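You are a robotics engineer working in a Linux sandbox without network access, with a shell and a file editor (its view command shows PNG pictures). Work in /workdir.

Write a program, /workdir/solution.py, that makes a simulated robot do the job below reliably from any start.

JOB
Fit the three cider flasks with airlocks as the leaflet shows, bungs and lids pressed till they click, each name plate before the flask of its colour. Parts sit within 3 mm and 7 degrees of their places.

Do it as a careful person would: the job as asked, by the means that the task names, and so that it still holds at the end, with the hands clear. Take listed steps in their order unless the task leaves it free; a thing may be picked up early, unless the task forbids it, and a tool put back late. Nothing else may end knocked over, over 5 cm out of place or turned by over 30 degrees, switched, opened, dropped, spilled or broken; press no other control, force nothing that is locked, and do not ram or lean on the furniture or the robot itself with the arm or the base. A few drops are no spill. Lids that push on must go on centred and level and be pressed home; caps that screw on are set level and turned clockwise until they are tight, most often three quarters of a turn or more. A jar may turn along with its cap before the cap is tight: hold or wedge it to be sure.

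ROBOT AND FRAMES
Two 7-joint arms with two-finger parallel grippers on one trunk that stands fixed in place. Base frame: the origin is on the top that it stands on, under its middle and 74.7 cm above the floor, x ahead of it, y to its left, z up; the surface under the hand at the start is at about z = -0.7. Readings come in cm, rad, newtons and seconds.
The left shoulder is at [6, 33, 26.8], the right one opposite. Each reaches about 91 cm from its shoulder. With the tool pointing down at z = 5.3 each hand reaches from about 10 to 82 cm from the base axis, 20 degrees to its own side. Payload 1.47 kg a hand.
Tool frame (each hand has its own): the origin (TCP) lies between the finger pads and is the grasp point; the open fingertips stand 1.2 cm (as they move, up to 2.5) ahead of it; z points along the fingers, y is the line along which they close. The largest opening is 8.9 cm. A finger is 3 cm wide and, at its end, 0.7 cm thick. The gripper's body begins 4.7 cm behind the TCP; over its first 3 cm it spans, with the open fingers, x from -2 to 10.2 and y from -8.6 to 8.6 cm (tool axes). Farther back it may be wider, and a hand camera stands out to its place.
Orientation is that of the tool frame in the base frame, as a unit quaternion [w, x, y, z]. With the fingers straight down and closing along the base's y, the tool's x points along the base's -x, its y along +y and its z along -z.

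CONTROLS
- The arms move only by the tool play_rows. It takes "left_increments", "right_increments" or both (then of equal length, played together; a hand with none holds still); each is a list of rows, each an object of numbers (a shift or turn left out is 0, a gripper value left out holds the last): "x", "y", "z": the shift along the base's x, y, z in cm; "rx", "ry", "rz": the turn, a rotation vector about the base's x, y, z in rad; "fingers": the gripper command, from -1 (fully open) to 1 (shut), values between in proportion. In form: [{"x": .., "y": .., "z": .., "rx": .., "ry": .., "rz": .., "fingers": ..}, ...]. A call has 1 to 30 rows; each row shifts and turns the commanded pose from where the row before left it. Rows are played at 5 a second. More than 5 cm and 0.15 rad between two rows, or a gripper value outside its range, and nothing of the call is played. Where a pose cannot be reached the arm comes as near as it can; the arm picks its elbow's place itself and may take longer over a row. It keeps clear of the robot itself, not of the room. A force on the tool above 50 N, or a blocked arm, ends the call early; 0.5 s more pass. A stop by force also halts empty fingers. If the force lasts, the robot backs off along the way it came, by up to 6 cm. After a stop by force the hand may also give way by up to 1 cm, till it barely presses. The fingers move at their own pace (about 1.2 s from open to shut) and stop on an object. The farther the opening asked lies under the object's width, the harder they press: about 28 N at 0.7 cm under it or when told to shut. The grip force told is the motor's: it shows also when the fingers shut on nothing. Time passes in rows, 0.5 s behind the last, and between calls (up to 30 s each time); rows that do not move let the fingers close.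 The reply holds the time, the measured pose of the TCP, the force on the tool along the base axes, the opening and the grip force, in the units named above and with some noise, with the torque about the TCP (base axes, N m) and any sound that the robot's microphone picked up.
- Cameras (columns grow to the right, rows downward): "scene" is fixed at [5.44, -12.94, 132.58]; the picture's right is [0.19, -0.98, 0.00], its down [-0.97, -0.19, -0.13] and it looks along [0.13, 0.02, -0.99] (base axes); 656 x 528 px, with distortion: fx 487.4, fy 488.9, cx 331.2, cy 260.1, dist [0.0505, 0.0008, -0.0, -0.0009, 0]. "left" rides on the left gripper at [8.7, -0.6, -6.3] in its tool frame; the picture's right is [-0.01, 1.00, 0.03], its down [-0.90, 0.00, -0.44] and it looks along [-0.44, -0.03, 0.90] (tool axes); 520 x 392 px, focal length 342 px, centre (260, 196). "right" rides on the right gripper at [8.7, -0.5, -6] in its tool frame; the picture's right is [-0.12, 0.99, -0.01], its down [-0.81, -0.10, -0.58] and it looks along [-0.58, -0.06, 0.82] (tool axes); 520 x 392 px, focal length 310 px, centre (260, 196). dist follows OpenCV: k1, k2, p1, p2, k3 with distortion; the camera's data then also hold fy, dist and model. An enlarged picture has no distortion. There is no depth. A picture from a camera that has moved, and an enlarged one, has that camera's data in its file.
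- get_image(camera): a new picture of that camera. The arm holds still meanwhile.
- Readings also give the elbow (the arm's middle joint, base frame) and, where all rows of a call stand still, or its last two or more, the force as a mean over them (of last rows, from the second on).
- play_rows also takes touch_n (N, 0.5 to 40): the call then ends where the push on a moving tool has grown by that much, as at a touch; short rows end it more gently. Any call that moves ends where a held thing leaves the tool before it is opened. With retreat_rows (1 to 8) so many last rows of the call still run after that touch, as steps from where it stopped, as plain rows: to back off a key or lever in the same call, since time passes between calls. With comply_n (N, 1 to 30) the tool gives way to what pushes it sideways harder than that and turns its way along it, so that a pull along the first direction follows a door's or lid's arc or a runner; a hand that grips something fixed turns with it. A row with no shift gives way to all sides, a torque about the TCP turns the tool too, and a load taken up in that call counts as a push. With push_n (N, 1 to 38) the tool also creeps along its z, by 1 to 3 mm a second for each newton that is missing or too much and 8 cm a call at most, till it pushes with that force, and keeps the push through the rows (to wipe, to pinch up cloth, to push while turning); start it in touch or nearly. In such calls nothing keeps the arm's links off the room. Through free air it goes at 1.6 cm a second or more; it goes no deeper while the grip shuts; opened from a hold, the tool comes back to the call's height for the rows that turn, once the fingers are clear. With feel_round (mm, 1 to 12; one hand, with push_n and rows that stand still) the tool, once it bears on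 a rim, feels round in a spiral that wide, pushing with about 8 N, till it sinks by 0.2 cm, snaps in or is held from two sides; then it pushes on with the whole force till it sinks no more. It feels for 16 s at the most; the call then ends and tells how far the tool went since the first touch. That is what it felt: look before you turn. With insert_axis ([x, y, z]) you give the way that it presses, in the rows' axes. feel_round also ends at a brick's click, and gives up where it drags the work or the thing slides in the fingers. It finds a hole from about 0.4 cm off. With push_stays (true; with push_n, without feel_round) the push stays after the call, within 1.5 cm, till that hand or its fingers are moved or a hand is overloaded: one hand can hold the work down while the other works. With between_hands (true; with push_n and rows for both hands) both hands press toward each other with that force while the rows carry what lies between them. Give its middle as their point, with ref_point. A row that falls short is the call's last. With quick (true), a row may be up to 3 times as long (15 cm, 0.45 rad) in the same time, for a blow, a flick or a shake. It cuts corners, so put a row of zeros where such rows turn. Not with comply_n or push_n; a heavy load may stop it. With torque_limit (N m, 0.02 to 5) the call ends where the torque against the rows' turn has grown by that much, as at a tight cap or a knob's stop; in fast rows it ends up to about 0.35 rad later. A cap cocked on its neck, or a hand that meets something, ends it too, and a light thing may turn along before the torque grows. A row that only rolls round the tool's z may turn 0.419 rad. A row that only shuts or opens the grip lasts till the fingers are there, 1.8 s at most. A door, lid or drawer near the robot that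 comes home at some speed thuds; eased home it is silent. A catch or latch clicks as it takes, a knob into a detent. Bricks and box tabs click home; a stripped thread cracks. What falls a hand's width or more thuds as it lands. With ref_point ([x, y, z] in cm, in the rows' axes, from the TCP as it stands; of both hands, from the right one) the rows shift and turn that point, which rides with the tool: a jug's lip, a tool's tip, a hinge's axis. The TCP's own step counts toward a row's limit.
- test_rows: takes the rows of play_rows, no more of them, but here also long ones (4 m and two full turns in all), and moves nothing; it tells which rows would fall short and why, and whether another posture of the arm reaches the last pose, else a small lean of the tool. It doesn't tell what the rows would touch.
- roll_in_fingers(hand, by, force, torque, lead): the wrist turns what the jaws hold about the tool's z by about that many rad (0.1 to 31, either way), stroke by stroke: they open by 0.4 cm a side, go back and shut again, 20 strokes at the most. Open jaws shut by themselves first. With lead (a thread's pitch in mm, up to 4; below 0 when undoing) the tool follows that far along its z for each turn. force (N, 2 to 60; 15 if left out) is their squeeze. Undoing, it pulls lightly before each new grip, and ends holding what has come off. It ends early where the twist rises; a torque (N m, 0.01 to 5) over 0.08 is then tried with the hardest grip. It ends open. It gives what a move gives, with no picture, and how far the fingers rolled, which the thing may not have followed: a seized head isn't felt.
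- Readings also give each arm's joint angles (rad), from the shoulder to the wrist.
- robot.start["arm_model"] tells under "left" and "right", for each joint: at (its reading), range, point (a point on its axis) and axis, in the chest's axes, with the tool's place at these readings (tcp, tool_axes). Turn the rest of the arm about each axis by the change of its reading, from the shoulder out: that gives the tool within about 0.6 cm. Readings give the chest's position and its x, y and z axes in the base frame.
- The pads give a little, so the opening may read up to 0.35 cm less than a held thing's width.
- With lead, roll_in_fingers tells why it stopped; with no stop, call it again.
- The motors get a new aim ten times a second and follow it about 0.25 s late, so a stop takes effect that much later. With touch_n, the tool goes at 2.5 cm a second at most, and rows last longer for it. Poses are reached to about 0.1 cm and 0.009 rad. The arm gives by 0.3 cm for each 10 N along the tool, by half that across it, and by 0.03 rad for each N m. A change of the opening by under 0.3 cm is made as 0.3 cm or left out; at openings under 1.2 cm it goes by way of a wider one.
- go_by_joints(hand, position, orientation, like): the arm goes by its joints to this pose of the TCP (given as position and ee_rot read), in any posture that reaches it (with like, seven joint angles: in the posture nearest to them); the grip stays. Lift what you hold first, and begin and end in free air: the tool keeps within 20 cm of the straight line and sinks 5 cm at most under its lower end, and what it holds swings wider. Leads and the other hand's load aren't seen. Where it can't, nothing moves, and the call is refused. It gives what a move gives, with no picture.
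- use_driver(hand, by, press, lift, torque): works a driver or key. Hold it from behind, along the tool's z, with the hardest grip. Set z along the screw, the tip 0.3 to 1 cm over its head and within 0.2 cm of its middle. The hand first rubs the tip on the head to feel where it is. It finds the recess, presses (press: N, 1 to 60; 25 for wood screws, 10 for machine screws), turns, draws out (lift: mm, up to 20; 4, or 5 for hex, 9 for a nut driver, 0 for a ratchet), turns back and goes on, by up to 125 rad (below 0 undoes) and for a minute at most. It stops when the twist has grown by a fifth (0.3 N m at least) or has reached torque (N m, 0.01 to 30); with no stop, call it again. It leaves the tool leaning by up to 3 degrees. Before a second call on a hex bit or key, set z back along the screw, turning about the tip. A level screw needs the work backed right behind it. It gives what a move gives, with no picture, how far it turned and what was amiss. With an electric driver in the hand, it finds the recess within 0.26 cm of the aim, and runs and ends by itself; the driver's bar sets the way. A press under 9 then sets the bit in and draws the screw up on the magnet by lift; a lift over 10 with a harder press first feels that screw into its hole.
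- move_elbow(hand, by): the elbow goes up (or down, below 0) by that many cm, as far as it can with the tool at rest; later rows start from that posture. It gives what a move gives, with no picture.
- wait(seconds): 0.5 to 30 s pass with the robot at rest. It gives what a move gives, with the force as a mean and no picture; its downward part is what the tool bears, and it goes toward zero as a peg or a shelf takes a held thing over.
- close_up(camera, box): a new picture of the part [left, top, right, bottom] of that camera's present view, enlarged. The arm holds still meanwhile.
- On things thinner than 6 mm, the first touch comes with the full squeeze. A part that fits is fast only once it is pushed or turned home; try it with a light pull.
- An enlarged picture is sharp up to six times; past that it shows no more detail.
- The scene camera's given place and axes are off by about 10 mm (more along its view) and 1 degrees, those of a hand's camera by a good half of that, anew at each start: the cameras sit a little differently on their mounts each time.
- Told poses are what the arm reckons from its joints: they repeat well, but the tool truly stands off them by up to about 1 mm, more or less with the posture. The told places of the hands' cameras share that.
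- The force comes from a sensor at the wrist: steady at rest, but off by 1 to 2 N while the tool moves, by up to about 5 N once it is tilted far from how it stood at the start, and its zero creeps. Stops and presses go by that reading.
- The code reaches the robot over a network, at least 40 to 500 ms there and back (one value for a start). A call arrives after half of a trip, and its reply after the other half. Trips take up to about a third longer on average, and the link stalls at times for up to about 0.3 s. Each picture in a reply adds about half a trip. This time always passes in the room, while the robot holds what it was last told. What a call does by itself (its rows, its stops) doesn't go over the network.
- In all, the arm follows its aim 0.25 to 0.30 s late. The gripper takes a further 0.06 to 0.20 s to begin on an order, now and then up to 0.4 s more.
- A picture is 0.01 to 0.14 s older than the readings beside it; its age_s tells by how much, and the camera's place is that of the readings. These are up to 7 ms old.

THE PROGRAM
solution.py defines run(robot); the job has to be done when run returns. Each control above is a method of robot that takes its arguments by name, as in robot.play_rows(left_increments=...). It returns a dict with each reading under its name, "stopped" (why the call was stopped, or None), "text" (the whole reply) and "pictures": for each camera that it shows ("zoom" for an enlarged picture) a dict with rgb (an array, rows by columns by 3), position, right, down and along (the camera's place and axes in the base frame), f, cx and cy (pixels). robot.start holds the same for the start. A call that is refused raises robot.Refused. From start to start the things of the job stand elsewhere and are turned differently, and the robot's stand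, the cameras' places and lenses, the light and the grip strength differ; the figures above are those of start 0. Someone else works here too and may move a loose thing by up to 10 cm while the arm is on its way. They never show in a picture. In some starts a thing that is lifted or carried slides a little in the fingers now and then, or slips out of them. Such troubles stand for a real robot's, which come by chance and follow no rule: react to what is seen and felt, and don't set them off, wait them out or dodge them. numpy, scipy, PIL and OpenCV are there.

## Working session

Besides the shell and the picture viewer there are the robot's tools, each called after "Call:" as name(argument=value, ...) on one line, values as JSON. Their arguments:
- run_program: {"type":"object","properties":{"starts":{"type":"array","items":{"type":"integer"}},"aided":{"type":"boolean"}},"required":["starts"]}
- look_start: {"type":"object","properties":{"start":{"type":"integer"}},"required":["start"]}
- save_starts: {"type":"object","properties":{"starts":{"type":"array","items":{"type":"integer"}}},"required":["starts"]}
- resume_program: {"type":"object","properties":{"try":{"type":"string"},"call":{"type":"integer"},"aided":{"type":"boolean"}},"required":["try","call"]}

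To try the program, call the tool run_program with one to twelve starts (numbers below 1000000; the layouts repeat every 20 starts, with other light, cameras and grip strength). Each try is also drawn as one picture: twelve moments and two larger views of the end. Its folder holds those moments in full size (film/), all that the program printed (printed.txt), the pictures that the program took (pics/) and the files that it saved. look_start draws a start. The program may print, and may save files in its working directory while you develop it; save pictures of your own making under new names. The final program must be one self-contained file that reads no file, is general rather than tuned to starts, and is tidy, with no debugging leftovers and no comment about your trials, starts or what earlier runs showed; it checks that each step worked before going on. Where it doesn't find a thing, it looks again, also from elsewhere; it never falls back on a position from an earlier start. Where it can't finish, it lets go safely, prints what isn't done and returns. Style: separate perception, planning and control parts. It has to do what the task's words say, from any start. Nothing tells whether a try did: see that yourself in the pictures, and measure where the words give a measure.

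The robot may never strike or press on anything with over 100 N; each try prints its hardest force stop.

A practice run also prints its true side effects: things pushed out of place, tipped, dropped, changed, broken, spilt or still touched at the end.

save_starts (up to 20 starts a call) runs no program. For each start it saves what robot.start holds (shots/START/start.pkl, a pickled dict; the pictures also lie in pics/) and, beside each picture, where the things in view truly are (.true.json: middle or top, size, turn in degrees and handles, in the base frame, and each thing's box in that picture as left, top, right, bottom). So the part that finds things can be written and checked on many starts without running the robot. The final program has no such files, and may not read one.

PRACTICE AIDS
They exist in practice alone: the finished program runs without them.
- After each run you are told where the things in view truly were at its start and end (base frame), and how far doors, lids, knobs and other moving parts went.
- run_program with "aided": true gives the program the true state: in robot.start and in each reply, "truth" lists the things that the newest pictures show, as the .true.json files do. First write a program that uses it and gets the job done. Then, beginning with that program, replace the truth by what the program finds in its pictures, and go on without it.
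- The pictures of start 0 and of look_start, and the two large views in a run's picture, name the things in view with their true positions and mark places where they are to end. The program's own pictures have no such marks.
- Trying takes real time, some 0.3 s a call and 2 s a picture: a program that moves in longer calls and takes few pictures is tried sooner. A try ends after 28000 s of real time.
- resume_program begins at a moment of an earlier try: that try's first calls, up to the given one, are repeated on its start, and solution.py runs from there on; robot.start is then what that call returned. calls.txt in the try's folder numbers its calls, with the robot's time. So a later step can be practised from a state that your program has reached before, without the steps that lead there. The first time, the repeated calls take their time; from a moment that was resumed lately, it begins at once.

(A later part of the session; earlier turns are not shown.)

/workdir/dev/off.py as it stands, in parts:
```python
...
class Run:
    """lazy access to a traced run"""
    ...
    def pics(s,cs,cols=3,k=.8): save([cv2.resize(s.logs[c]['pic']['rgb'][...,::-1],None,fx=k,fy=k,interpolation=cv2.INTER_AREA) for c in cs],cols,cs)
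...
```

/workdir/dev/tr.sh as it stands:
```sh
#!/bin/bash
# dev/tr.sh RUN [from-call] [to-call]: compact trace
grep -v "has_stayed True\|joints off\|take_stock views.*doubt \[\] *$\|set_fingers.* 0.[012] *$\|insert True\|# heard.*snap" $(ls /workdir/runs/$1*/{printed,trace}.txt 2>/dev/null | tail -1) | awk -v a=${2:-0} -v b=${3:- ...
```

```bash
cd /workdir; cat src/00_head.py; cat dev/off.py; cat dev/verdict.py
```

```text
"""Fits three cider flasks with their name plates and airlocks.

The file has five parts: geometry, models of the things and of the robot, perception,
planning and control. Lengths are in cm, angles in rad, forces in N, and poses are
4 x 4 matrices in the base frame unless said otherwise.
"""
import itertools
from contextlib import suppress
from dataclasses import dataclass, field, replace
from functools import cache, cached_property

import cv2
import numpy as np
from scipy.spatial.transform import Rotation

# ======================================================================================
# Geometry
# ======================================================================================

X, Y, Z = np.eye(3)
inverse = np.linalg.inv


def length(vectors):
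    return np.sqrt(np.einsum("...i,...i", vectors, vectors))


def unit(vectors):
    return vectors / np.maximum(length(vectors), 1e-9)[..., None]


def wrapped(angles):
    return (angles + np.pi) % (2 * np.pi) - np.pi


def full_circle(count):
    return np.arange(count) * 2 * np.pi / count


def level_direction(angles):
    return np.stack([np.cos(angles), np.sin(angles), np.zeros_like(angles)], axis=-1)


def shifted(offset):
    """The translation by an offset, or by each of many."""
    offset = np.asarray(offset, float)
    pose = np.tile(np.eye(4), offset.shape[:-1] + (1, 1))
    pose[..., :3, 3] = offset
    return pose


def turned(axis, angle=1.0):
    """The rotation about an axis by an angle, or by each of many."""
    vector = np.asarray(axis, float) * np.asarray(angle, float)[..., None]
    pose = np.tile(np.eye(4), vector.shape[:-1] + (1, 1))
    if vector.size:
        matrices = Rotation.from_rotvec(vector.reshape(-1, 3)).as_matrix()
        pose[..., :3, :3] = matrices.reshape(vector.shape + (3,))
    return pose


def from_axes(axes, position):
    """The pose whose x, y and z axes are given."""
    return shifted(position) @ turned(Rotation.from_matrix(np.transpose(axes)).as_rotvec())


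def carried(pose, points):
    """Points given in the frame of a pose, or of each of many, seen from outside it."""
    points = np.asarray(points, float)
    offset = pose[..., :3, 3] if points.ndim == 1 else pose[..., None, :3, 3]
    return points @ np.swapaxes(pose[..., :3, :3], -1, -2) + offset


def difference(start, goal):
    """The shift and the rotation vector that lead from one pose to another."""
    turn = Rotation.from_matrix(goal[:3, :3] @ start[:3, :3].T).as_rotvec()
    return goal[:3, 3] - start[:3, 3], turn


def nudged(pose, shift, turn):
    """A pose shifted, and turned about its own origin."""
    origin = pose[:3, 3]
    return shifted(origin + shift) @ turned(turn) @ shifted(-origin) @ pose


def at_level(pose, level):
    """A pose raised or lowered to a height."""
    return shifted((level - pose[2, 3]) * Z) @ pose


def straight_line(start, goal, stride, swing=0.1):
    """Evenly spaced poses from just after start up to goal."""
    shift, turn = difference(start, goal)
    count = int(np.ceil(max(length(shift) / stride, length(turn) / swing, 1e-6)))
    shares = np.arange(1, count + 1)[:, None] / count
    return list(nudged(start, shares * shift, shares * turn))


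import sys,pickle,time,glob,re; sys.path.insert(0,'/workdir/dev')
from lib import *
import lib
from mont import mont
np.set_printoptions(suppress=True,precision=2,linewidth=170)
def load(run,sel=None):
    L=pickle.load(open(run+'/log.pkl','rb')); A={s:Arm(s,L['start']) for s in('left','right')}; V=[]; T={}
    for i,l in enumerate(L['log']):
        if sel is not None and i not in sel: continue
        for a in A.values(): a.read(l['state'])
        a=A[l['cam']]; o=A['left' if l['cam']=='right' else 'right']
        v=View(l['pic'],a,np.vstack([MAST,a.link_spheres(a.posture),o.spheres(o.posture)])); v.tag=l['tag']; v.truth=l.get('truth'); v.state=l['state']; V.append(v)
        for t in l.get('truth') or []: T[t['name'],tuple(np.round(t['centre'][:2]))]=t
    return A,V,list(T.values())
def draw(v,things,screens=(),k=1,mask=False):
    im=cv2.resize(v.rgb[...,::-1].astype(np.uint8),None,fx=k,fy=k,interpolation=cv2.INTER_CUBIC if k>1 else cv2.INTER_AREA)
    if mask: cv2.drawContours(im,cv2.findContours(cv2.resize(np.uint8(np.isfinite(v.robot_distance)),None,fx=k,fy=k),1,1)[0],-1,(255,255,0),1)
    for t in things:
        if t is None: continue
        if not any(s.spacing for s in t.shape.solids): P=t.to_world(np.linspace((-100,0,0),(100,0,0),200))
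        else: P,_=t.edges(v.eye)
        P=P[v.shows(P,[s for s in screens if s is not t])]
        for u in (v.project(P)+.5)*k-.5: cv2.circle(im,tuple(np.int32(u*16).tolist()),12 if k>1 else 8,(255,0,255),-1,cv2.LINE_AA,4)
    return im
def crop(v,t,things,size=200,screens=()):
    c=v.project(t.middle); r=max(12,1.35*t.radius*v.focal/length(t.middle-v.eye)); k=size/2/r
    M=np.array([[k,0,size/2-k*c[0]],[0,k,size/2-k*c[1]]]); im=cv2.warpAffine(v.rgb[...,::-1].astype(np.uint8),M,(size,size),flags=cv2.INTER_CUBIC)
    for t in things:
        P,_=t.edges(v.eye); P=P[v.shows(P,[s for s in (*screens,v.fingers) if s.shape is not t.shape])]
        for u in v.project(P)@M[:,:2].T+M[:,2]: cv2.circle(im,tuple(np.int32(u*16).tolist()),10,(255,0,255),-1,cv2.LINE_AA,4)
    return im
def err(a): s,t=difference(np.eye(4),a.mount_error); return np.r_[s,np.degrees(t)]
def yaw(t): return np.degrees(np.arctan2(t.pose[1,0],t.pose[0,0]))
def save(ims,cols,labels=None,f='a'): cv2.imwrite(f'/workdir/tmp/{f}.jpg',mont(ims,cols,labels))
NAMES={'airlock cup':CUP,'airlock bell':BELL,'rubber bung':BUNG,'airlock lid':LID,'red name plate':PLATES[0],'yellow name plate':PLATES[1],'green name plate':PLATES[2],'slotted block':BLOCK,'airlock rest':REST}
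SCALES={0:1.065,1:.923,2:.981,3:.959,4:1.013,5:1.032,6:.933,7:.928,8:.959,9:1.076,10:.928,11:1.004,12:.946,13:1.047,14:1.0,15:1.043,16:1.0,17:.975,18:.969,19:1.004}
def true_things(T,s):
    out=[]
    for t in T:
        if t['name'] in NAMES and t['tilt']<3:
            out.append(Thing(NAMES[t['name']],shifted((*t['centre'][:2],t['foot_top_z'][0]))@turned(Z,np.radians(t['yaw'])),s))
    return out
def surveys(): return sorted(glob.glob('/workdir/runs/01[234]_*'),key=lambda r:int(r.split('start')[-1])%20)
def thing_of(t,s,table):
    n=t['name']; Y_=turned(Z,np.radians(t['yaw']))
    if n=='leaflet': return Thing(LEAFLET,shifted((*t['centre'][:2],table))@Y_@shifted((0,-t['size'][1]/2,0)),t['size'][0]/43)
    sh=NAMES[n]
    return Thing(sh,shifted(t['centre'])@Y_@turned(X,np.radians(t['tilt']))@shifted(-s*sh.middle),s)
def true_world(n,run=None):
    A,V,T=load(run or surveys()[n]); P,s,E=pickle.load(open('/workdir/data/racks.pkl','rb'))[n]
    for k in A: A[k].mount_error=E[k]
    w=World(Thing(RACK,P,s)); w.fixtures=[Thing(WALL,P),Thing(MAST_FOOT,np.eye(4))]+[Thing(ARM_FOOT,shifted((*a.shoulder[:2],0))) for a in A.values()]
    dz=w.table-np.median([t['foot_top_z'][0] for t in T if 'plate' not in t['name']])
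    for t in T:
        th=thing_of(t,s,w.table-dz); th.pose=shifted(dz*Z)@th.pose; w.loose.append(th)
    return w,A,V
def tilt(g): return int(round(np.degrees(np.arccos(np.clip(-g.pose[2,2],-1,1))*(1 if g.pose[2,0]<0 else -1))))
SH={s.name:s for s in (RACK,BLOCK,REST,LEAFLET,ARM_FOOT,WALL,*KINDS)}
def full_world(n):
    """true world, completed by found furniture and the found direction of lying cups"""
    w,A,V=true_world(n)
    for name,P,s in pickle.load(open(f'/workdir/data/found{n}.pkl','rb')):
        t=Thing(SH[name],P,s)
        if t.shape not in KINDS and w.missing(t.shape) and (n,t.shape)!=(14,REST): w.loose.append(t)
        for p in w.parts(CUP):
            if t.shape is CUP and not is_upright(p) and length(p.middle-t.middle)<1.5 and p.pose[:3,2]@P[:3,2]<0: p.pose=shifted(p.middle)@turned(Z,np.pi)@shifted(-p.middle)@p.pose
    for a in A.values(): a.parking=parking(w,a)
    return w,A,V
SH[MAST_FOOT.name]=MAST_FOOT
def replay(run,call):
    """world as last dumped before a call, the arms, and the views by call number"""
    run=glob.glob(f'/workdir/runs/{run}*')[0]; L=pickle.load(open(run+'/log.pkl','rb')); A,V,_=load(run); W=L['worlds']; D=W[max([k for k in W if k<=call] or [min(W)])]
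    mk=lambda t:Thing(SH[t[0]],t[1],t[2]); w=World(mk(D['rack'])); w.loose=[mk(t) for t in D['loose']]
    w.fixtures=[Thing(ARM_FOOT,shifted((*a.shoulder[:2],0))) for a in A.values()]+[Thing(MAST_FOOT,np.eye(4)),Thing(WALL,w.rack.pose)]
    for n,i in D['fitted']: w.fitted[SH[n],i]=w.seat(SH[n],i)
    st=[c[2] for c in L['calls'][:call] if 'left_position' in c[2]][-1]
    for k,a in A.items(): a.mount_error=D['mount'][k]; a.parking=parking(w,a); a.read(st)
    return w,A,{int(v.tag[1:]):v for v in V},L
def calls(L,a,b):
    for i in range(a,b+1):
        n,k,r=L['calls'][i-1]
        if n=='get_image' or isinstance(r,str): print(i,n,r if isinstance(r,str) else ''); continue
        h=k.get('hand') or ('left' if 'left_increments' in k else 'right'); rows=k.get(h+'_increments',[])
        print(i,n[:4],h[0],len(rows),np.array([sum(x.get(c,0) for x in rows) for c in 'xyz']),{a:b for a,b in k.items() if a in('touch_n','push_n')},'t',r['t'],r[h+'_position'],'F',r[h+'_force'],'w',r[h+'_gripper_width'],r[h+'_gripper_force'],(r['stopped'] or '')[:90],r.get('heard',''))
def tl(p): return int(round(np.degrees(np.arccos(p.pose[2,2].clip(-1,1)))))
class Run:
    """lazy access to a traced run"""
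    def __init__(s,run):
        s.dir=glob.glob(f'/workdir/runs/{run}*')[0]; s.L=L=pickle.load(open(s.dir+'/log.pkl','rb')); s.txt=open((glob.glob(s.dir+'/trace.txt')+[s.dir+'/printed.txt'])[0]).read()
        s.A={k:Arm(k,L['start']) for k in('left','right')}; s.logs={int(l['tag'][1:]):l for l in L['log']}
    def world(s,call):
        W=s.L['worlds']; D=W[max([k for k in W if k<=call] or [min(W)])]; mk=lambda t:Thing(SH[t[0]],t[1],t[2]); w=World(mk(D['rack'])); w.loose=[mk(t) for t in D['loose']]
        w.fixtures=[Thing(ARM_FOOT,shifted((*a.shoulder[:2],0))) for a in s.A.values()]+[Thing(MAST_FOOT,np.eye(4)),Thing(WALL,w.rack.pose)]
        for n,i in D['fitted']: w.fitted[SH[n],i]=w.seat(SH[n],i)
        for k,a in s.A.items(): a.mount_error=D['mount'][k]
        return w
    def arms(s,call):
        w=s.world(call); st=[c[2] for c in s.L['calls'][:call] if 'left_position' in c[2]][-1]
        for a in s.A.values(): a.parking=parking(w,a); a.read(st)
        return list(s.A.values())
    def view(s,c):
        l=s.logs[c]
        for a in s.A.values(): a.read(l['state'])
        a=s.A[l['cam']]; o=s.A['left' if l['cam']=='right' else 'right']
        v=View(l['pic'],a,np.vstack([MAST,a.link_spheres(a.posture),o.spheres(o.posture)])); v.truth=l.get('truth'); return v
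    def pics(s,cs,cols=3,k=.8): save([cv2.resize(s.logs[c]['pic']['rgb'][...,::-1],None,fx=k,fy=k,interpolation=cv2.INTER_AREA) for c in cs],cols,cs)
    def lines(s,name): return [(int(m[1]),SH[m[2]],np.array(m[3].split(),float),int(m[4])) for m in re.finditer(rf'^ *(\d+) +\d+ {name} (.*?)@\[(.*?)\]/(\d+)',s.txt,re.M)]
"""verdict.py RUNS: last known true pose of each part against its seat"""
from off import *
for run in sys.argv[1:]:
  for d in sorted(glob.glob(f'/workdir/runs/{run}*')):
    R=Run(d.split('/')[-1])
    if not R.L['worlds']: print(d[-8:],'no world'); continue
    w=R.world(10**6); S={(k,i):w.seat(k,i) for i in range(3) for k in [PLATES[i]]+AIRLOCK}; last={}
    for n,k,r in R.L['calls']:
        for t in (r.get('truth') or []) if isinstance(r,dict) else []:
            for key,s in S.items():
                if NAMES.get(t['name']) is key[0] and length(s.middle-t['centre'])<2.5: last[key]=(t['centre']-s.middle,t['tilt'])
    base=np.median([e for (k,i),(e,t) in last.items() if k is BUNG] or [np.zeros(3)],axis=0); out=[]
    for name,ks in [('plate',PLATES)]+[(k.name,[k]) for k in AIRLOCK]:
        E=[(length(e-base),t) for (k,i),(e,t) in last.items() if k in ks] or [(9,9)]
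        e,t=np.max(E,axis=0); out.append(f'{name} {len(E)} {e:.2f}/{t:.0f}'+(' !!!' if e>.3 or t>6 or len(E)<3 else ''))
    print(d[-8:],' | '.join(out))
```

```bash
cd /workdir; ls runs/054_start237; grep -n -i -A40 "truly, at the end" runs/054_start237/*.txt | cut -c1-260 | head -60; cd dev; ./tr.sh 054_start237 20 170 | cut -c1-200
```

```text
calls.txt
film
film.png
log.pkl
pics
printed.txt
solution.py
trace.txt
watchdog.txt
 21 38 look_at [32.36 -19.95 7.16] 
 23 43 look_at [32.36 -19.95 7.16] 
 23 43 calibrate [31.9 -19.98 -1.] 0.976 0.72 
 23 43 match_plates [red yellow green] 
 23 43 take_stock views 10 missing [] doubt [cup@[12.97 34.98 1.05]/90] (77s)
 31 95 sink 6.0 -> 0.15 c0 
 33 99 calibrate [31.88 -19.97 -0.85] 0.971 0.71 
 33 99 ==== right yellow@[34.25 -67.03 1.99]/0 w0.8 tilt 38->38 seat True (2s)
 38 110 follow_up yellow@[34.14 -67.12 1.99]/0 err[0.04 -0.02 0.09]/0 s0.87 l0.70
 43 120 set_fingers -0.42 -> 0.81 28.1 
 # heard 48 thud
Setback: the yellow has left the fingers.
 51 135 look_at [25.51 -18.05 1.15] 
 53 142 look_at [25.51 -18.05 1.15] 
 58 153 look_at [20.44 10.55 0.15] 
 60 160 ==== left yellow@[15.65 9.91 1.99]/0 w0.8 tilt 45->45 seat True 
 65 174 follow_up yellow@[15.47 10.33 1.99]/0 err[-0.03 0.43 0.49]/90 s1.00 l0.53
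 70 183 set_fingers -0.42 -> 0.81 27.9 
 79 201 sink 4.0 -> 0.60 c0 
 82 206 set_fingers -0.42 -> 0.78 27.8 
 83 206 find_standing moved [0.5 -0.04 -0.] err[-0.04 0.06 -0.06]/90 
 83 206 rack_offset [-0.11 0.08 0.] 
 87 212 sink 4.0 -> -0.00 c0 
 87 212 insert_edge_on True c0 
 88 213 sink 8 -> -0.01 c0 
 92 217 rack_offset [-0.14 0.1 0.] 
 92 217 find_seated [0.16 -0.44 0.]/0 err[0.15 -0.34 -0.03]/90 
 99 234 look_at [11.92 13.14 1.15] 
 101 236 look_at [11.92 13.14 1.15] 
 101 236 take_stock views 2 missing [] doubt [] (5s)
 103 248 ==== right red@[33.91 -59.35 1.99]/0 w4.7 tilt 0->0 seat True 
 107 256 follow_up red@[33.79 -59.53 1.99]/0 err[-0.01 -0.03 0.09]/0 s0.67 l0.48
 112 267 set_fingers 3.47 -> 4.74 27.9 
 119 278 find_held moved [-0.1 0.06 0.41] 0.1deg err[0.04 0.06 -0.09]/0 
 119 278 rack_offset [-0.07 -0.04 0.] 
 121 280 find_held moved [0. -0. 0.] 0.1deg err[0.08 0.04 -0.09]/0 
 121 280 rack_offset [-0.06 -0.03 0.] 
 124 285 sink 4.0 -> -0.13 c0 
 125 286 sink 8 -> 0.00 c0 
 129 290 rack_offset [-0.02 -0.07 0.] 
 129 290 find_seated [-0.04 0.08 0.]/0 err[0.13 0.05 0.07]/0 
 130 293 ==== right green@[33.43 -51.93 1.99]/0 w0.8 tilt 45->45 seat True 
 134 303 follow_up green@[33.48 -51.93 1.99]/0 err[0.08 -0.03 0.09]/0 s0.87 l0.61
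 139 312 set_fingers -0.42 -> 0.81 28.6 
 147 328 sink 4.0 -> 0.28 c0 
 150 332 set_fingers -0.42 -> 0.81 27.7 
 151 332 find_standing moved [0.08 0.06 -0.] err[-0.01 0.02 0.04]/0 
 151 332 rack_offset [-0.06 -0.06 0.] 
 155 338 sink 4.0 -> 0.87 c0 
 156 340 sink 8.0 -> -0.04 c0 
 156 340 insert_edge_on True c0 
 157 341 sink 8 -> 0.00 c0 
 161 345 rack_offset [-0.02 -0.11 0.] 
 161 345 find_seated [0.01 0.01 0.]/0 err[0.02 0.13 0.07]/0 
 162 348 ==== left bung@[46.45 17.17 0.62]/0 w3.9 tilt 0->0 seat True 
 168 363 follow_up bung@[46.4 17.14 0.62]/0 err[0. 0.04 0.02]/0 s1.00 l0.50
```

```bash
cd /workdir/dev; cat > t9.py <<'E'
from off import *
R=Run('054_start237'); print(sorted(R.logs))
for n,k,r in R.L['calls']:
    pass
last=None
for i,(n,k,r) in enumerate(R.L['calls'],1):
    if isinstance(r,dict):
        for t in r.get('truth') or []:
            if t['name'].startswith('yellow'):
                s=(tuple(t['centre']),t['tilt'],t['yaw'],tuple(t['foot_top_z']))
                if s!=last: print(i,s,t['size'])
                last=s
R.pics([58,65,67,83,92,161],3,1)
E
python t9.py; sed -n 1,303p ../src/10_models.py
```

```text
[2, 4, 6, 9, 11, 13, 17, 19, 21, 23, 38, 40, 51, 53, 58, 65, 67, 83, 92, 99, 101, 107, 109, 119, 121, 129, 134, 136, 151, 161, 168, 170, 180, 192, 194, 204, 225, 227, 237, 252, 254, 264, 266, 276, 281, 283, 293, 301, 306, 308, 319, 332, 334, 346, 355, 362, 364, 374, 386, 391, 393, 403, 414, 419, 421, 431, 450, 457, 459, 472, 474, 481, 483, 493, 513, 515, 525, 527, 551, 553, 563, 565, 570, 572, 582, 584]
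1 ((34.1, -67.1, 1.9), 0, -88.0, (-0.3, 4.2)) [4.7, 0.8, 4.5]
43 ((34.1, -67.1, 1.9), 0, -87.0, (-0.3, 4.2)) [4.7, 0.8, 4.5]
44 ((34.2, -67.0, 3.9), 0, -87.0, (1.6, 6.1)) [4.7, 0.8, 4.5]
45 ((34.4, -71.6, 9.8), 0, -88.0, (7.6, 12.1)) [4.7, 0.8, 4.5]
46 ((28.6, -63.4, 33.4), 1, -89.0, (31.2, 35.7)) [4.7, 0.8, 4.5]
47 ((35.4, -33.4, 35.0), 65, -168.0, (31.9, 38.0)) [4.7, 0.8, 4.5]
48 ((16.0, 8.7, 2.1), 71, 112.0, (-0.9, 5.0)) [4.7, 0.8, 4.5]
49 ((15.5, 9.9, 1.5), 90, 110.0, (-0.9, 3.8)) [4.7, 0.8, 4.5]
70 ((15.5, 9.9, 1.5), 90, -159.0, (-0.9, 3.8)) [4.7, 0.8, 4.5]
71 ((15.6, 9.9, 3.4), 90, 124.0, (1.0, 5.8)) [4.7, 0.8, 4.5]
72 ((16.7, 6.5, 10.9), 90, 124.0, (8.5, 13.2)) [4.7, 0.8, 4.5]
73 ((17.0, 6.5, 32.9), 90, 117.0, (30.5, 35.3)) [4.7, 0.8, 4.5]
74 ((0.2, -12.7, 36.8), 94, 29.0, (34.3, 39.3)) [4.7, 0.8, 4.5]
75 ((35.3, -17.1, 43.4), 89, 170.0, (41.0, 45.8)) [4.7, 0.8, 4.5]
76 ((26.0, -27.5, 32.8), 90, -64.0, (30.5, 35.2)) [4.7, 0.8, 4.5]
77 ((22.2, -16.1, 8.9), 90, -47.0, (6.5, 11.2)) [4.7, 0.8, 4.5]
78 ((24.4, -20.8, 4.8), 90, -55.0, (2.4, 7.2)) [4.7, 0.8, 4.5]
79 ((24.4, -20.8, 3.0), 90, -50.0, (0.7, 5.4)) [4.7, 0.8, 4.5]
80 ((24.4, -20.8, 3.0), 90, 167.0, (0.7, 5.4)) [4.7, 0.8, 4.5]
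82 ((24.4, -20.8, 3.0), 90, 28.0, (0.7, 5.4)) [4.7, 0.8, 4.5]
84 ((24.4, -20.8, 3.6), 90, 35.0, (1.3, 6.0)) [4.7, 0.8, 4.5]
85 ((25.1, -21.2, 3.8), 90, 39.0, (1.4, 6.1)) [4.7, 0.8, 4.5]
86 ((25.1, -21.2, 3.5), 89, -45.0, (1.1, 5.9)) [4.7, 0.8, 4.5]
87 ((25.1, -21.2, 2.0), 89, -47.0, (-0.4, 4.3)) [4.7, 0.8, 4.5]
88 ((25.1, -21.2, 2.0), 90, -48.0, (-0.4, 4.3)) [4.7, 0.8, 4.5]
89 ((25.2, -21.2, 1.9), 90, -81.0, (-0.4, 4.3)) [4.7, 0.8, 4.5]
# ======================================================================================
# Models: the things of the job, at their nominal size
# ======================================================================================


def line(start, end, spacing=1.0):
    """Samples of a straight edge, each a point and a tangent."""
    start, end = np.asarray(start, float), np.asarray(end, float)
    count = int(np.clip(round(length(end - start) / spacing), 1, 24))
    points = start + (np.arange(count)[:, None] + 0.5) / count * (end - start)
    return np.hstack([points, np.tile(unit(end - start), (count, 1))])


def circle(diameter, z, x=0.0, y=0.0, spacing=0.4):
    angles = full_circle(int(np.clip(round(np.pi * diameter / spacing), 8, 36)))
    points = level_direction(angles) * diameter / 2 + (x, y, z)
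    return np.hstack([points, level_direction(angles + np.pi / 2)])


def rectangle(xs, ys, z, spacing=1.0):
    corners = [(xs[i], ys[j], z) for i, j in ((0, 0), (1, 0), (1, 1), (0, 1), (0, 0))]
    return np.vstack([line(a, b, spacing) for a, b in zip(corners, corners[1:])])


def carried_edges(pose, edges):
    return np.hstack([carried(pose, edges[:, :3]), edges[:, 3:] @ pose[:3, :3].T])


def covered_aside(body, eye, edges, gaps):
    """For each gap and edge, whether the eye sees the body at that distance on both sides of the edge."""
    rays = edges[:, :3] - eye
    aside = np.multiply.outer(np.outer(gaps, (-1, 1)), unit(np.cross(edges[:, 3:], rays)))
    probes = eye + 5 * (rays + aside).reshape(-1, 3)
    return body.hides(eye, probes, 0.0).reshape(len(gaps), 2, -1).all(axis=1)


@dataclass(eq=False)
class Solid:
    """A box, or a drum along its own z; its outline is sampled if it has a spacing."""

    frame: np.ndarray
    half: np.ndarray
    is_round: bool
    spacing: float

    @cached_property
    def inward(self):
        return inverse(self.frame)

    @cached_property
    def corners(self):
        if self.is_round:
            ring = level_direction(full_circle(16))
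            signs = np.vstack([ring - Z, ring + Z])
        else:
            signs = np.array(list(itertools.product((-1, 1), repeat=3)))
        return carried(self.frame, signs * self.half)

    @cached_property
    def core(self):
        """Points all through a box, or along the axis of a drum."""
        grid = np.mgrid[-1:1:5j, -1:1:5j, -1:1:5j].reshape(3, -1).T * (Z if self.is_round else 1)
        return carried(self.frame, np.unique(grid, axis=0) * self.half)

    @cached_property
    def creases(self):
        x, y, z = self.half
        if self.is_round:
            return [circle(2 * x, level, spacing=self.spacing) for level in (-z, z)]
        faces = [rectangle((-x, x), (-y, y), level, self.spacing) for level in (-z, z)]
        return faces + [line((a, b, -z), (a, b, z), self.spacing) for a in (-x, x) for b in (-y, y)]

    def outline(self, eye):
        """The creases, and for a drum the two flanks, that bound the solid as an eye sees it."""
        edges = list(self.creases)
        if self.is_round:
            x, y, _ = carried(self.inward, eye)
            radius, _, z = self.half
            aside = np.arccos(radius / max(np.hypot(x, y), radius))
            for foot in radius * level_direction(np.arctan2(y, x) + np.array([-aside, aside])):
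                edges.append(line(foot - z * Z, foot + z * Z, self.spacing))
        edges = carried_edges(self.frame, np.vstack(edges))
        return edges[~covered_aside(self, eye, edges, [0.005])[0]]

    def distance(self, points):
        local = carried(self.inward, points)
        beyond = np.abs(local) - self.half
        if self.is_round:
            beyond = beyond[:, 1:]
            beyond[:, 0] = length(local[:, :2]) - self.half[0]
        return length(np.maximum(beyond, 0)) + np.minimum(beyond.max(axis=1), 0)

    def hides(self, eye, points, grown):
        """Whether the solid, grown by a margin, lies between an eye and each point."""
        eye = carried(self.inward, eye)
        rays = carried(self.inward, points) - eye + 1e-9
        half = self.half + grown
        first, second = (-half - eye) / rays, (half - eye) / rays
        enter, leave = np.minimum(first, second), np.maximum(first, second)
        if self.is_round:
            square = length(rays[:, :2]) ** 2
            nearest = -(rays[:, :2] @ eye[:2]) / square
            chord = nearest ** 2 - (eye[:2] @ eye[:2] - half[0] ** 2) / square
            chord = np.sign(chord) * np.sqrt(np.abs(chord))
            enter[:, 0], leave[:, 0] = nearest - chord, nearest + chord
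        return np.maximum(enter.max(axis=1), 0) < np.minimum(leave.min(axis=1), 1)


def box(xs, ys, zs, spacing=0.0, frame=np.eye(4)):
    limits = np.array([xs, ys, zs], float)
    return Solid(frame @ shifted(limits.mean(axis=1)), np.ptp(limits, axis=1) / 2, False, spacing)


def drum(diameter, zs, x=0.0, y=0.0, spacing=0.0):
    half = np.array([diameter, diameter, zs[1] - zs[0]]) / 2
    return Solid(shifted((x, y, np.mean(zs))), half, True, spacing)


def around(middle, size):
    return middle - size / 2, middle + size / 2


@dataclass(eq=False)
class Shape:
    """A union of solids with marks, which are further edges on its surface."""

    name: str
    solids: list
    marks: list = field(default_factory=list)

    @cached_property
    def corners(self):
        return np.vstack([solid.corners for solid in self.solids])

    @cached_property
    def middle(self):
        return (self.corners.min(axis=0) + self.corners.max(axis=0)) / 2

    @cached_property
    def radius(self):
        return length(self.corners - self.middle).max()

    def carried(self, frame):
        """The shape moved, or stretched, by a matrix."""
        return Shape(self.name, [replace(solid, frame=frame @ solid.frame) for solid in self.solids],
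                     [carried_edges(frame, mark) for mark in self.marks])

    def hides(self, eye, points, grown):
        return np.any([solid.hides(eye, points, grown) for solid in self.solids], axis=0)

    def edges(self, eye, gap):
        """The outlines and marks that an eye sees, but for those that run less than a gap inside the silhouette."""
        edges = np.vstack([solid.outline(eye) for solid in self.solids if solid.spacing] + self.marks)
        edges = edges[~self.hides(eye, edges[:, :3], -0.01)]
        inside, well_inside = covered_aside(self, eye, edges, [0.005, gap])
        return edges[~inside | well_inside]


@dataclass(eq=False)
class Thing:
    """A shape at a pose and a size."""

    shape: Shape
    pose: np.ndarray
    scale: float = 1.0

    @property
    def middle(self):
        return self.to_world(self.shape.middle)

    @property
    def radius(self):
        return self.shape.radius * self.scale

    @property
    def corners(self):
        return self.to_world(self.shape.corners)

    def to_world(self, points):
        return carried(self.pose, np.multiply(points, self.scale))

    def to_local(self, points):
        return (points - self.pose[:3, 3]) @ self.pose[:3, :3] / self.scale

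    def distance(self, points):
        local = self.to_local(points)
        return self.scale * np.min([solid.distance(local) for solid in self.shape.solids], axis=0)

    def hides(self, eye, points, grown=0.0):
        return self.shape.hides(self.to_local(eye), self.to_local(points), grown)

    def edges(self, eye, gap=0.3):
        edges = self.shape.edges(self.to_local(eye), gap)
        return self.to_world(edges[:, :3]), edges[:, 3:] @ self.pose[:3, :3].T


# The rack's origin is on the table under its middle; y points to its back.
FLASK_XS = (-12.5, 0.0, 12.5)
FLASK_Y = 2.85
FLASK_WIDTH = 10.2
SLOT_Y = -6.98
BOARD_TOP = 1.6
YOKE_TOP = 15.1
NECK_TOP = 17.7
LABEL_HEIGHT = 5.0

RACK = Shape(
    "rack",
    [box(around(0, 40.0), around(0, 17.5), (0, BOARD_TOP), 1.2),
     box(around(0, 40.0), around(FLASK_Y, 6.0), (14.25, YOKE_TOP), 1.0)]
    + [drum(1.3, (BOARD_TOP, 15.6), x, FLASK_Y) for x in (-19.0, 19.0)]
    + [drum(width, zs, x, FLASK_Y) for x in FLASK_XS for width, zs in (
        (FLASK_WIDTH, (BOARD_TOP, 10.0)), (9.2, (10.0, 11.5)), (7.2, (11.5, 13.0)), (4.3, (13.0, NECK_TOP)))]
    + [box(around(x, 2.3), around(y, 2.3), (0, 0.3)) for x in (-21.15, 21.15) for y in (-2.75, 4.15)],
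    [rectangle(around(x, 4.9), around(SLOT_Y, 0.9), BOARD_TOP, 0.4) for x in FLASK_XS]
    + [circle(4.3, NECK_TOP, x, FLASK_Y, 1.0) for x in FLASK_XS])

BLOCK_SLOTS = (-7.8, 0.0, 7.8)
BLOCK_FLOOR = 0.6
BLOCK = Shape("slotted block", [box(around(0, 21.88), around(0, 5.2), (0, 1.62), 1.0)])
REST = Shape("airlock rest", [box(around(0, 18.87), around(0, 5.63), (0, 2.8), 1.0)],
             [circle(1.2, 2.8, x) for x in (-6.6, 0.0, 6.6)])
LEAFLET = Shape("leaflet", [box(around(0, 43.0), (0, 0.2), (0, 31.1), 2.0, turned(X, -0.507)),
                            box(around(0, 40.0), (8.0, 19.7), (0, 13.0)),
                            box(around(0, 40.0), (14.0, 17.0), (0, 24.0))])

# The rack is screwed to a bench that stands against a wall; both have their origin under the rack's middle.
BENCH = Shape("bench", [box(around(0, 140.0), (-38.2, 49.8), (-0.1, 0), 3.0)])
WALL = Shape("wall", [box(around(0, 600), (48.8, 150), (-100, 200))])


@dataclass
class Grip:
    """A place where the fingers can hold a part."""

    width: float
    low: float  # how near to the part's foot the fingers reach
    cost: float = 0.0
    spin: float = 0.0  # from the part's y to the line along which they close
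    aside: float = 0.0  # how far they stop short of its middle


@dataclass(eq=False, kw_only=True)
class Kind(Shape):
    """A kind of part. Its origin is in the middle of its foot."""

    tint: tuple  # redness, yellowness and brightness against the table, as logarithms of ratios
    tint_spread: tuple
    seat: tuple  # y and z of its place in the rack
    depth: float  # how far it goes into, or over, what takes it
    grips: list
    squeeze: float  # how far the fingers are told to close beyond its width
    press: float  # the force with which it is pressed home
    tilts: tuple  # at which it can lie once it has fallen over, in degrees; it is laid down at the first
    is_round: bool = True
    clicks: bool = False
    let_go: float = 0.0  # how far above its place the fingers leave it

    @cached_property
    def height(self):
        """The height of its broad part."""
        return self.corners[length(self.corners[:, :2]) > 1, 2].max()


PLATES = [Kind(f"{colour} name plate",
               [box(around(0, 4.81), around(0, 0.83), (0.27, 4.6), 0.3),
                box(around(0, 4.47), around(0, 0.5), (0, 0.27), 0.3)],
               tint=tint, tint_spread=(0.17, 0.2, 0.6), seat=(SLOT_Y, 0.5), depth=1.1,
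               grips=[Grip(0.8, 2.4), Grip(0.8, 2.4, 0.15, aside=1.4), Grip(4.81, 2.9, 0.2, spin=np.pi / 2)],
               squeeze=1.2, press=8, tilts=(90,), is_round=False)
          for colour, tint in (("red", (0.9, 0.17, -0.3)), ("yellow", (0.18, 0.95, 0.0)),
                               ("green", (-0.38, 0.48, -0.3)))]
NAME_HEIGHT = 2.85  # a plate bears its name on both faces
BUNG = Kind("bung",
            [drum(4.1, (1.46, 2.9), spacing=0.35), drum(3.82, (2.9, 3.03), spacing=0.35),
             drum(2.93, (0.55, 1.46), spacing=0.35), drum(2.7, (0, 0.55), spacing=0.35)],
            [circle(1.42, 3.03), circle(1.42, 0.0), circle(3.82, 3.03, spacing=0.7)],
            tint=(0.73, 0.5, -0.2), tint_spread=(0.17, 0.2, 0.6),
            seat=(FLASK_Y, 16.26), depth=1.45, grips=[Grip(4.05, 1.85)],
            squeeze=1.5, press=40, tilts=(90, 65, 180), clicks=True)
CUP = Kind("cup",
           [drum(4.2, (2.86, 7.42), spacing=0.35), drum(0.92, (0, 2.86), spacing=0.35), drum(1.0, (7.42, 7.84))],
           [circle(3.69, 7.42), circle(0.67, 7.84)],
           tint=(0.01, 0.06, -0.3), tint_spread=(0.07, 0.09, 1.1),
           seat=(FLASK_Y, 16.66), depth=2.6, grips=[Grip(4.15, 4.3), Grip(4.15, 5.8, 0.6)],
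           squeeze=0.8, press=12, tilts=(90, 164))
BELL = Kind("bell", [drum(2.485, (0, 3.39), spacing=0.25), drum(2.18, (3.39, 3.6))],
            [circle(1.9, 0.0), circle(2.18, 3.6, spacing=0.2)],
            tint=(-0.38, -0.43, -0.3), tint_spread=(0.17, 0.2, 0.6),
            seat=(FLASK_Y, 21.16), depth=3.3, grips=[Grip(2.47, 2.5), Grip(2.47, 3.15, 0.25)],
            squeeze=0.7, press=0, tilts=(90, 180), let_go=0.7)
# A lid is let go before it bears on the cup: a held one jolts the cup, and the bell in it then slides aside.
LID = Kind("lid",
           [drum(4.84, (0, 1.24), spacing=0.4), drum(3.97, (1.24, 2.34), spacing=0.4), drum(3.67, (2.34, 2.49))],
           [circle(4.4, 0.0), circle(3.67, 2.49)],
           tint=(0.07, 0.08, -1.1), tint_spread=(0.09, 0.11, 0.4),
           seat=(FLASK_Y, 23.28), depth=0.8, grips=[Grip(4.3, 1.4), Grip(4.9, 0.3, 0.5)],
           squeeze=1.5, press=40, tilts=(107, 180), clicks=True, let_go=0.7)
AIRLOCK = [BUNG, CUP, BELL, LID]
KINDS = PLATES + AIRLOCK
FURNITURE = [LEAFLET, BLOCK, REST]
```

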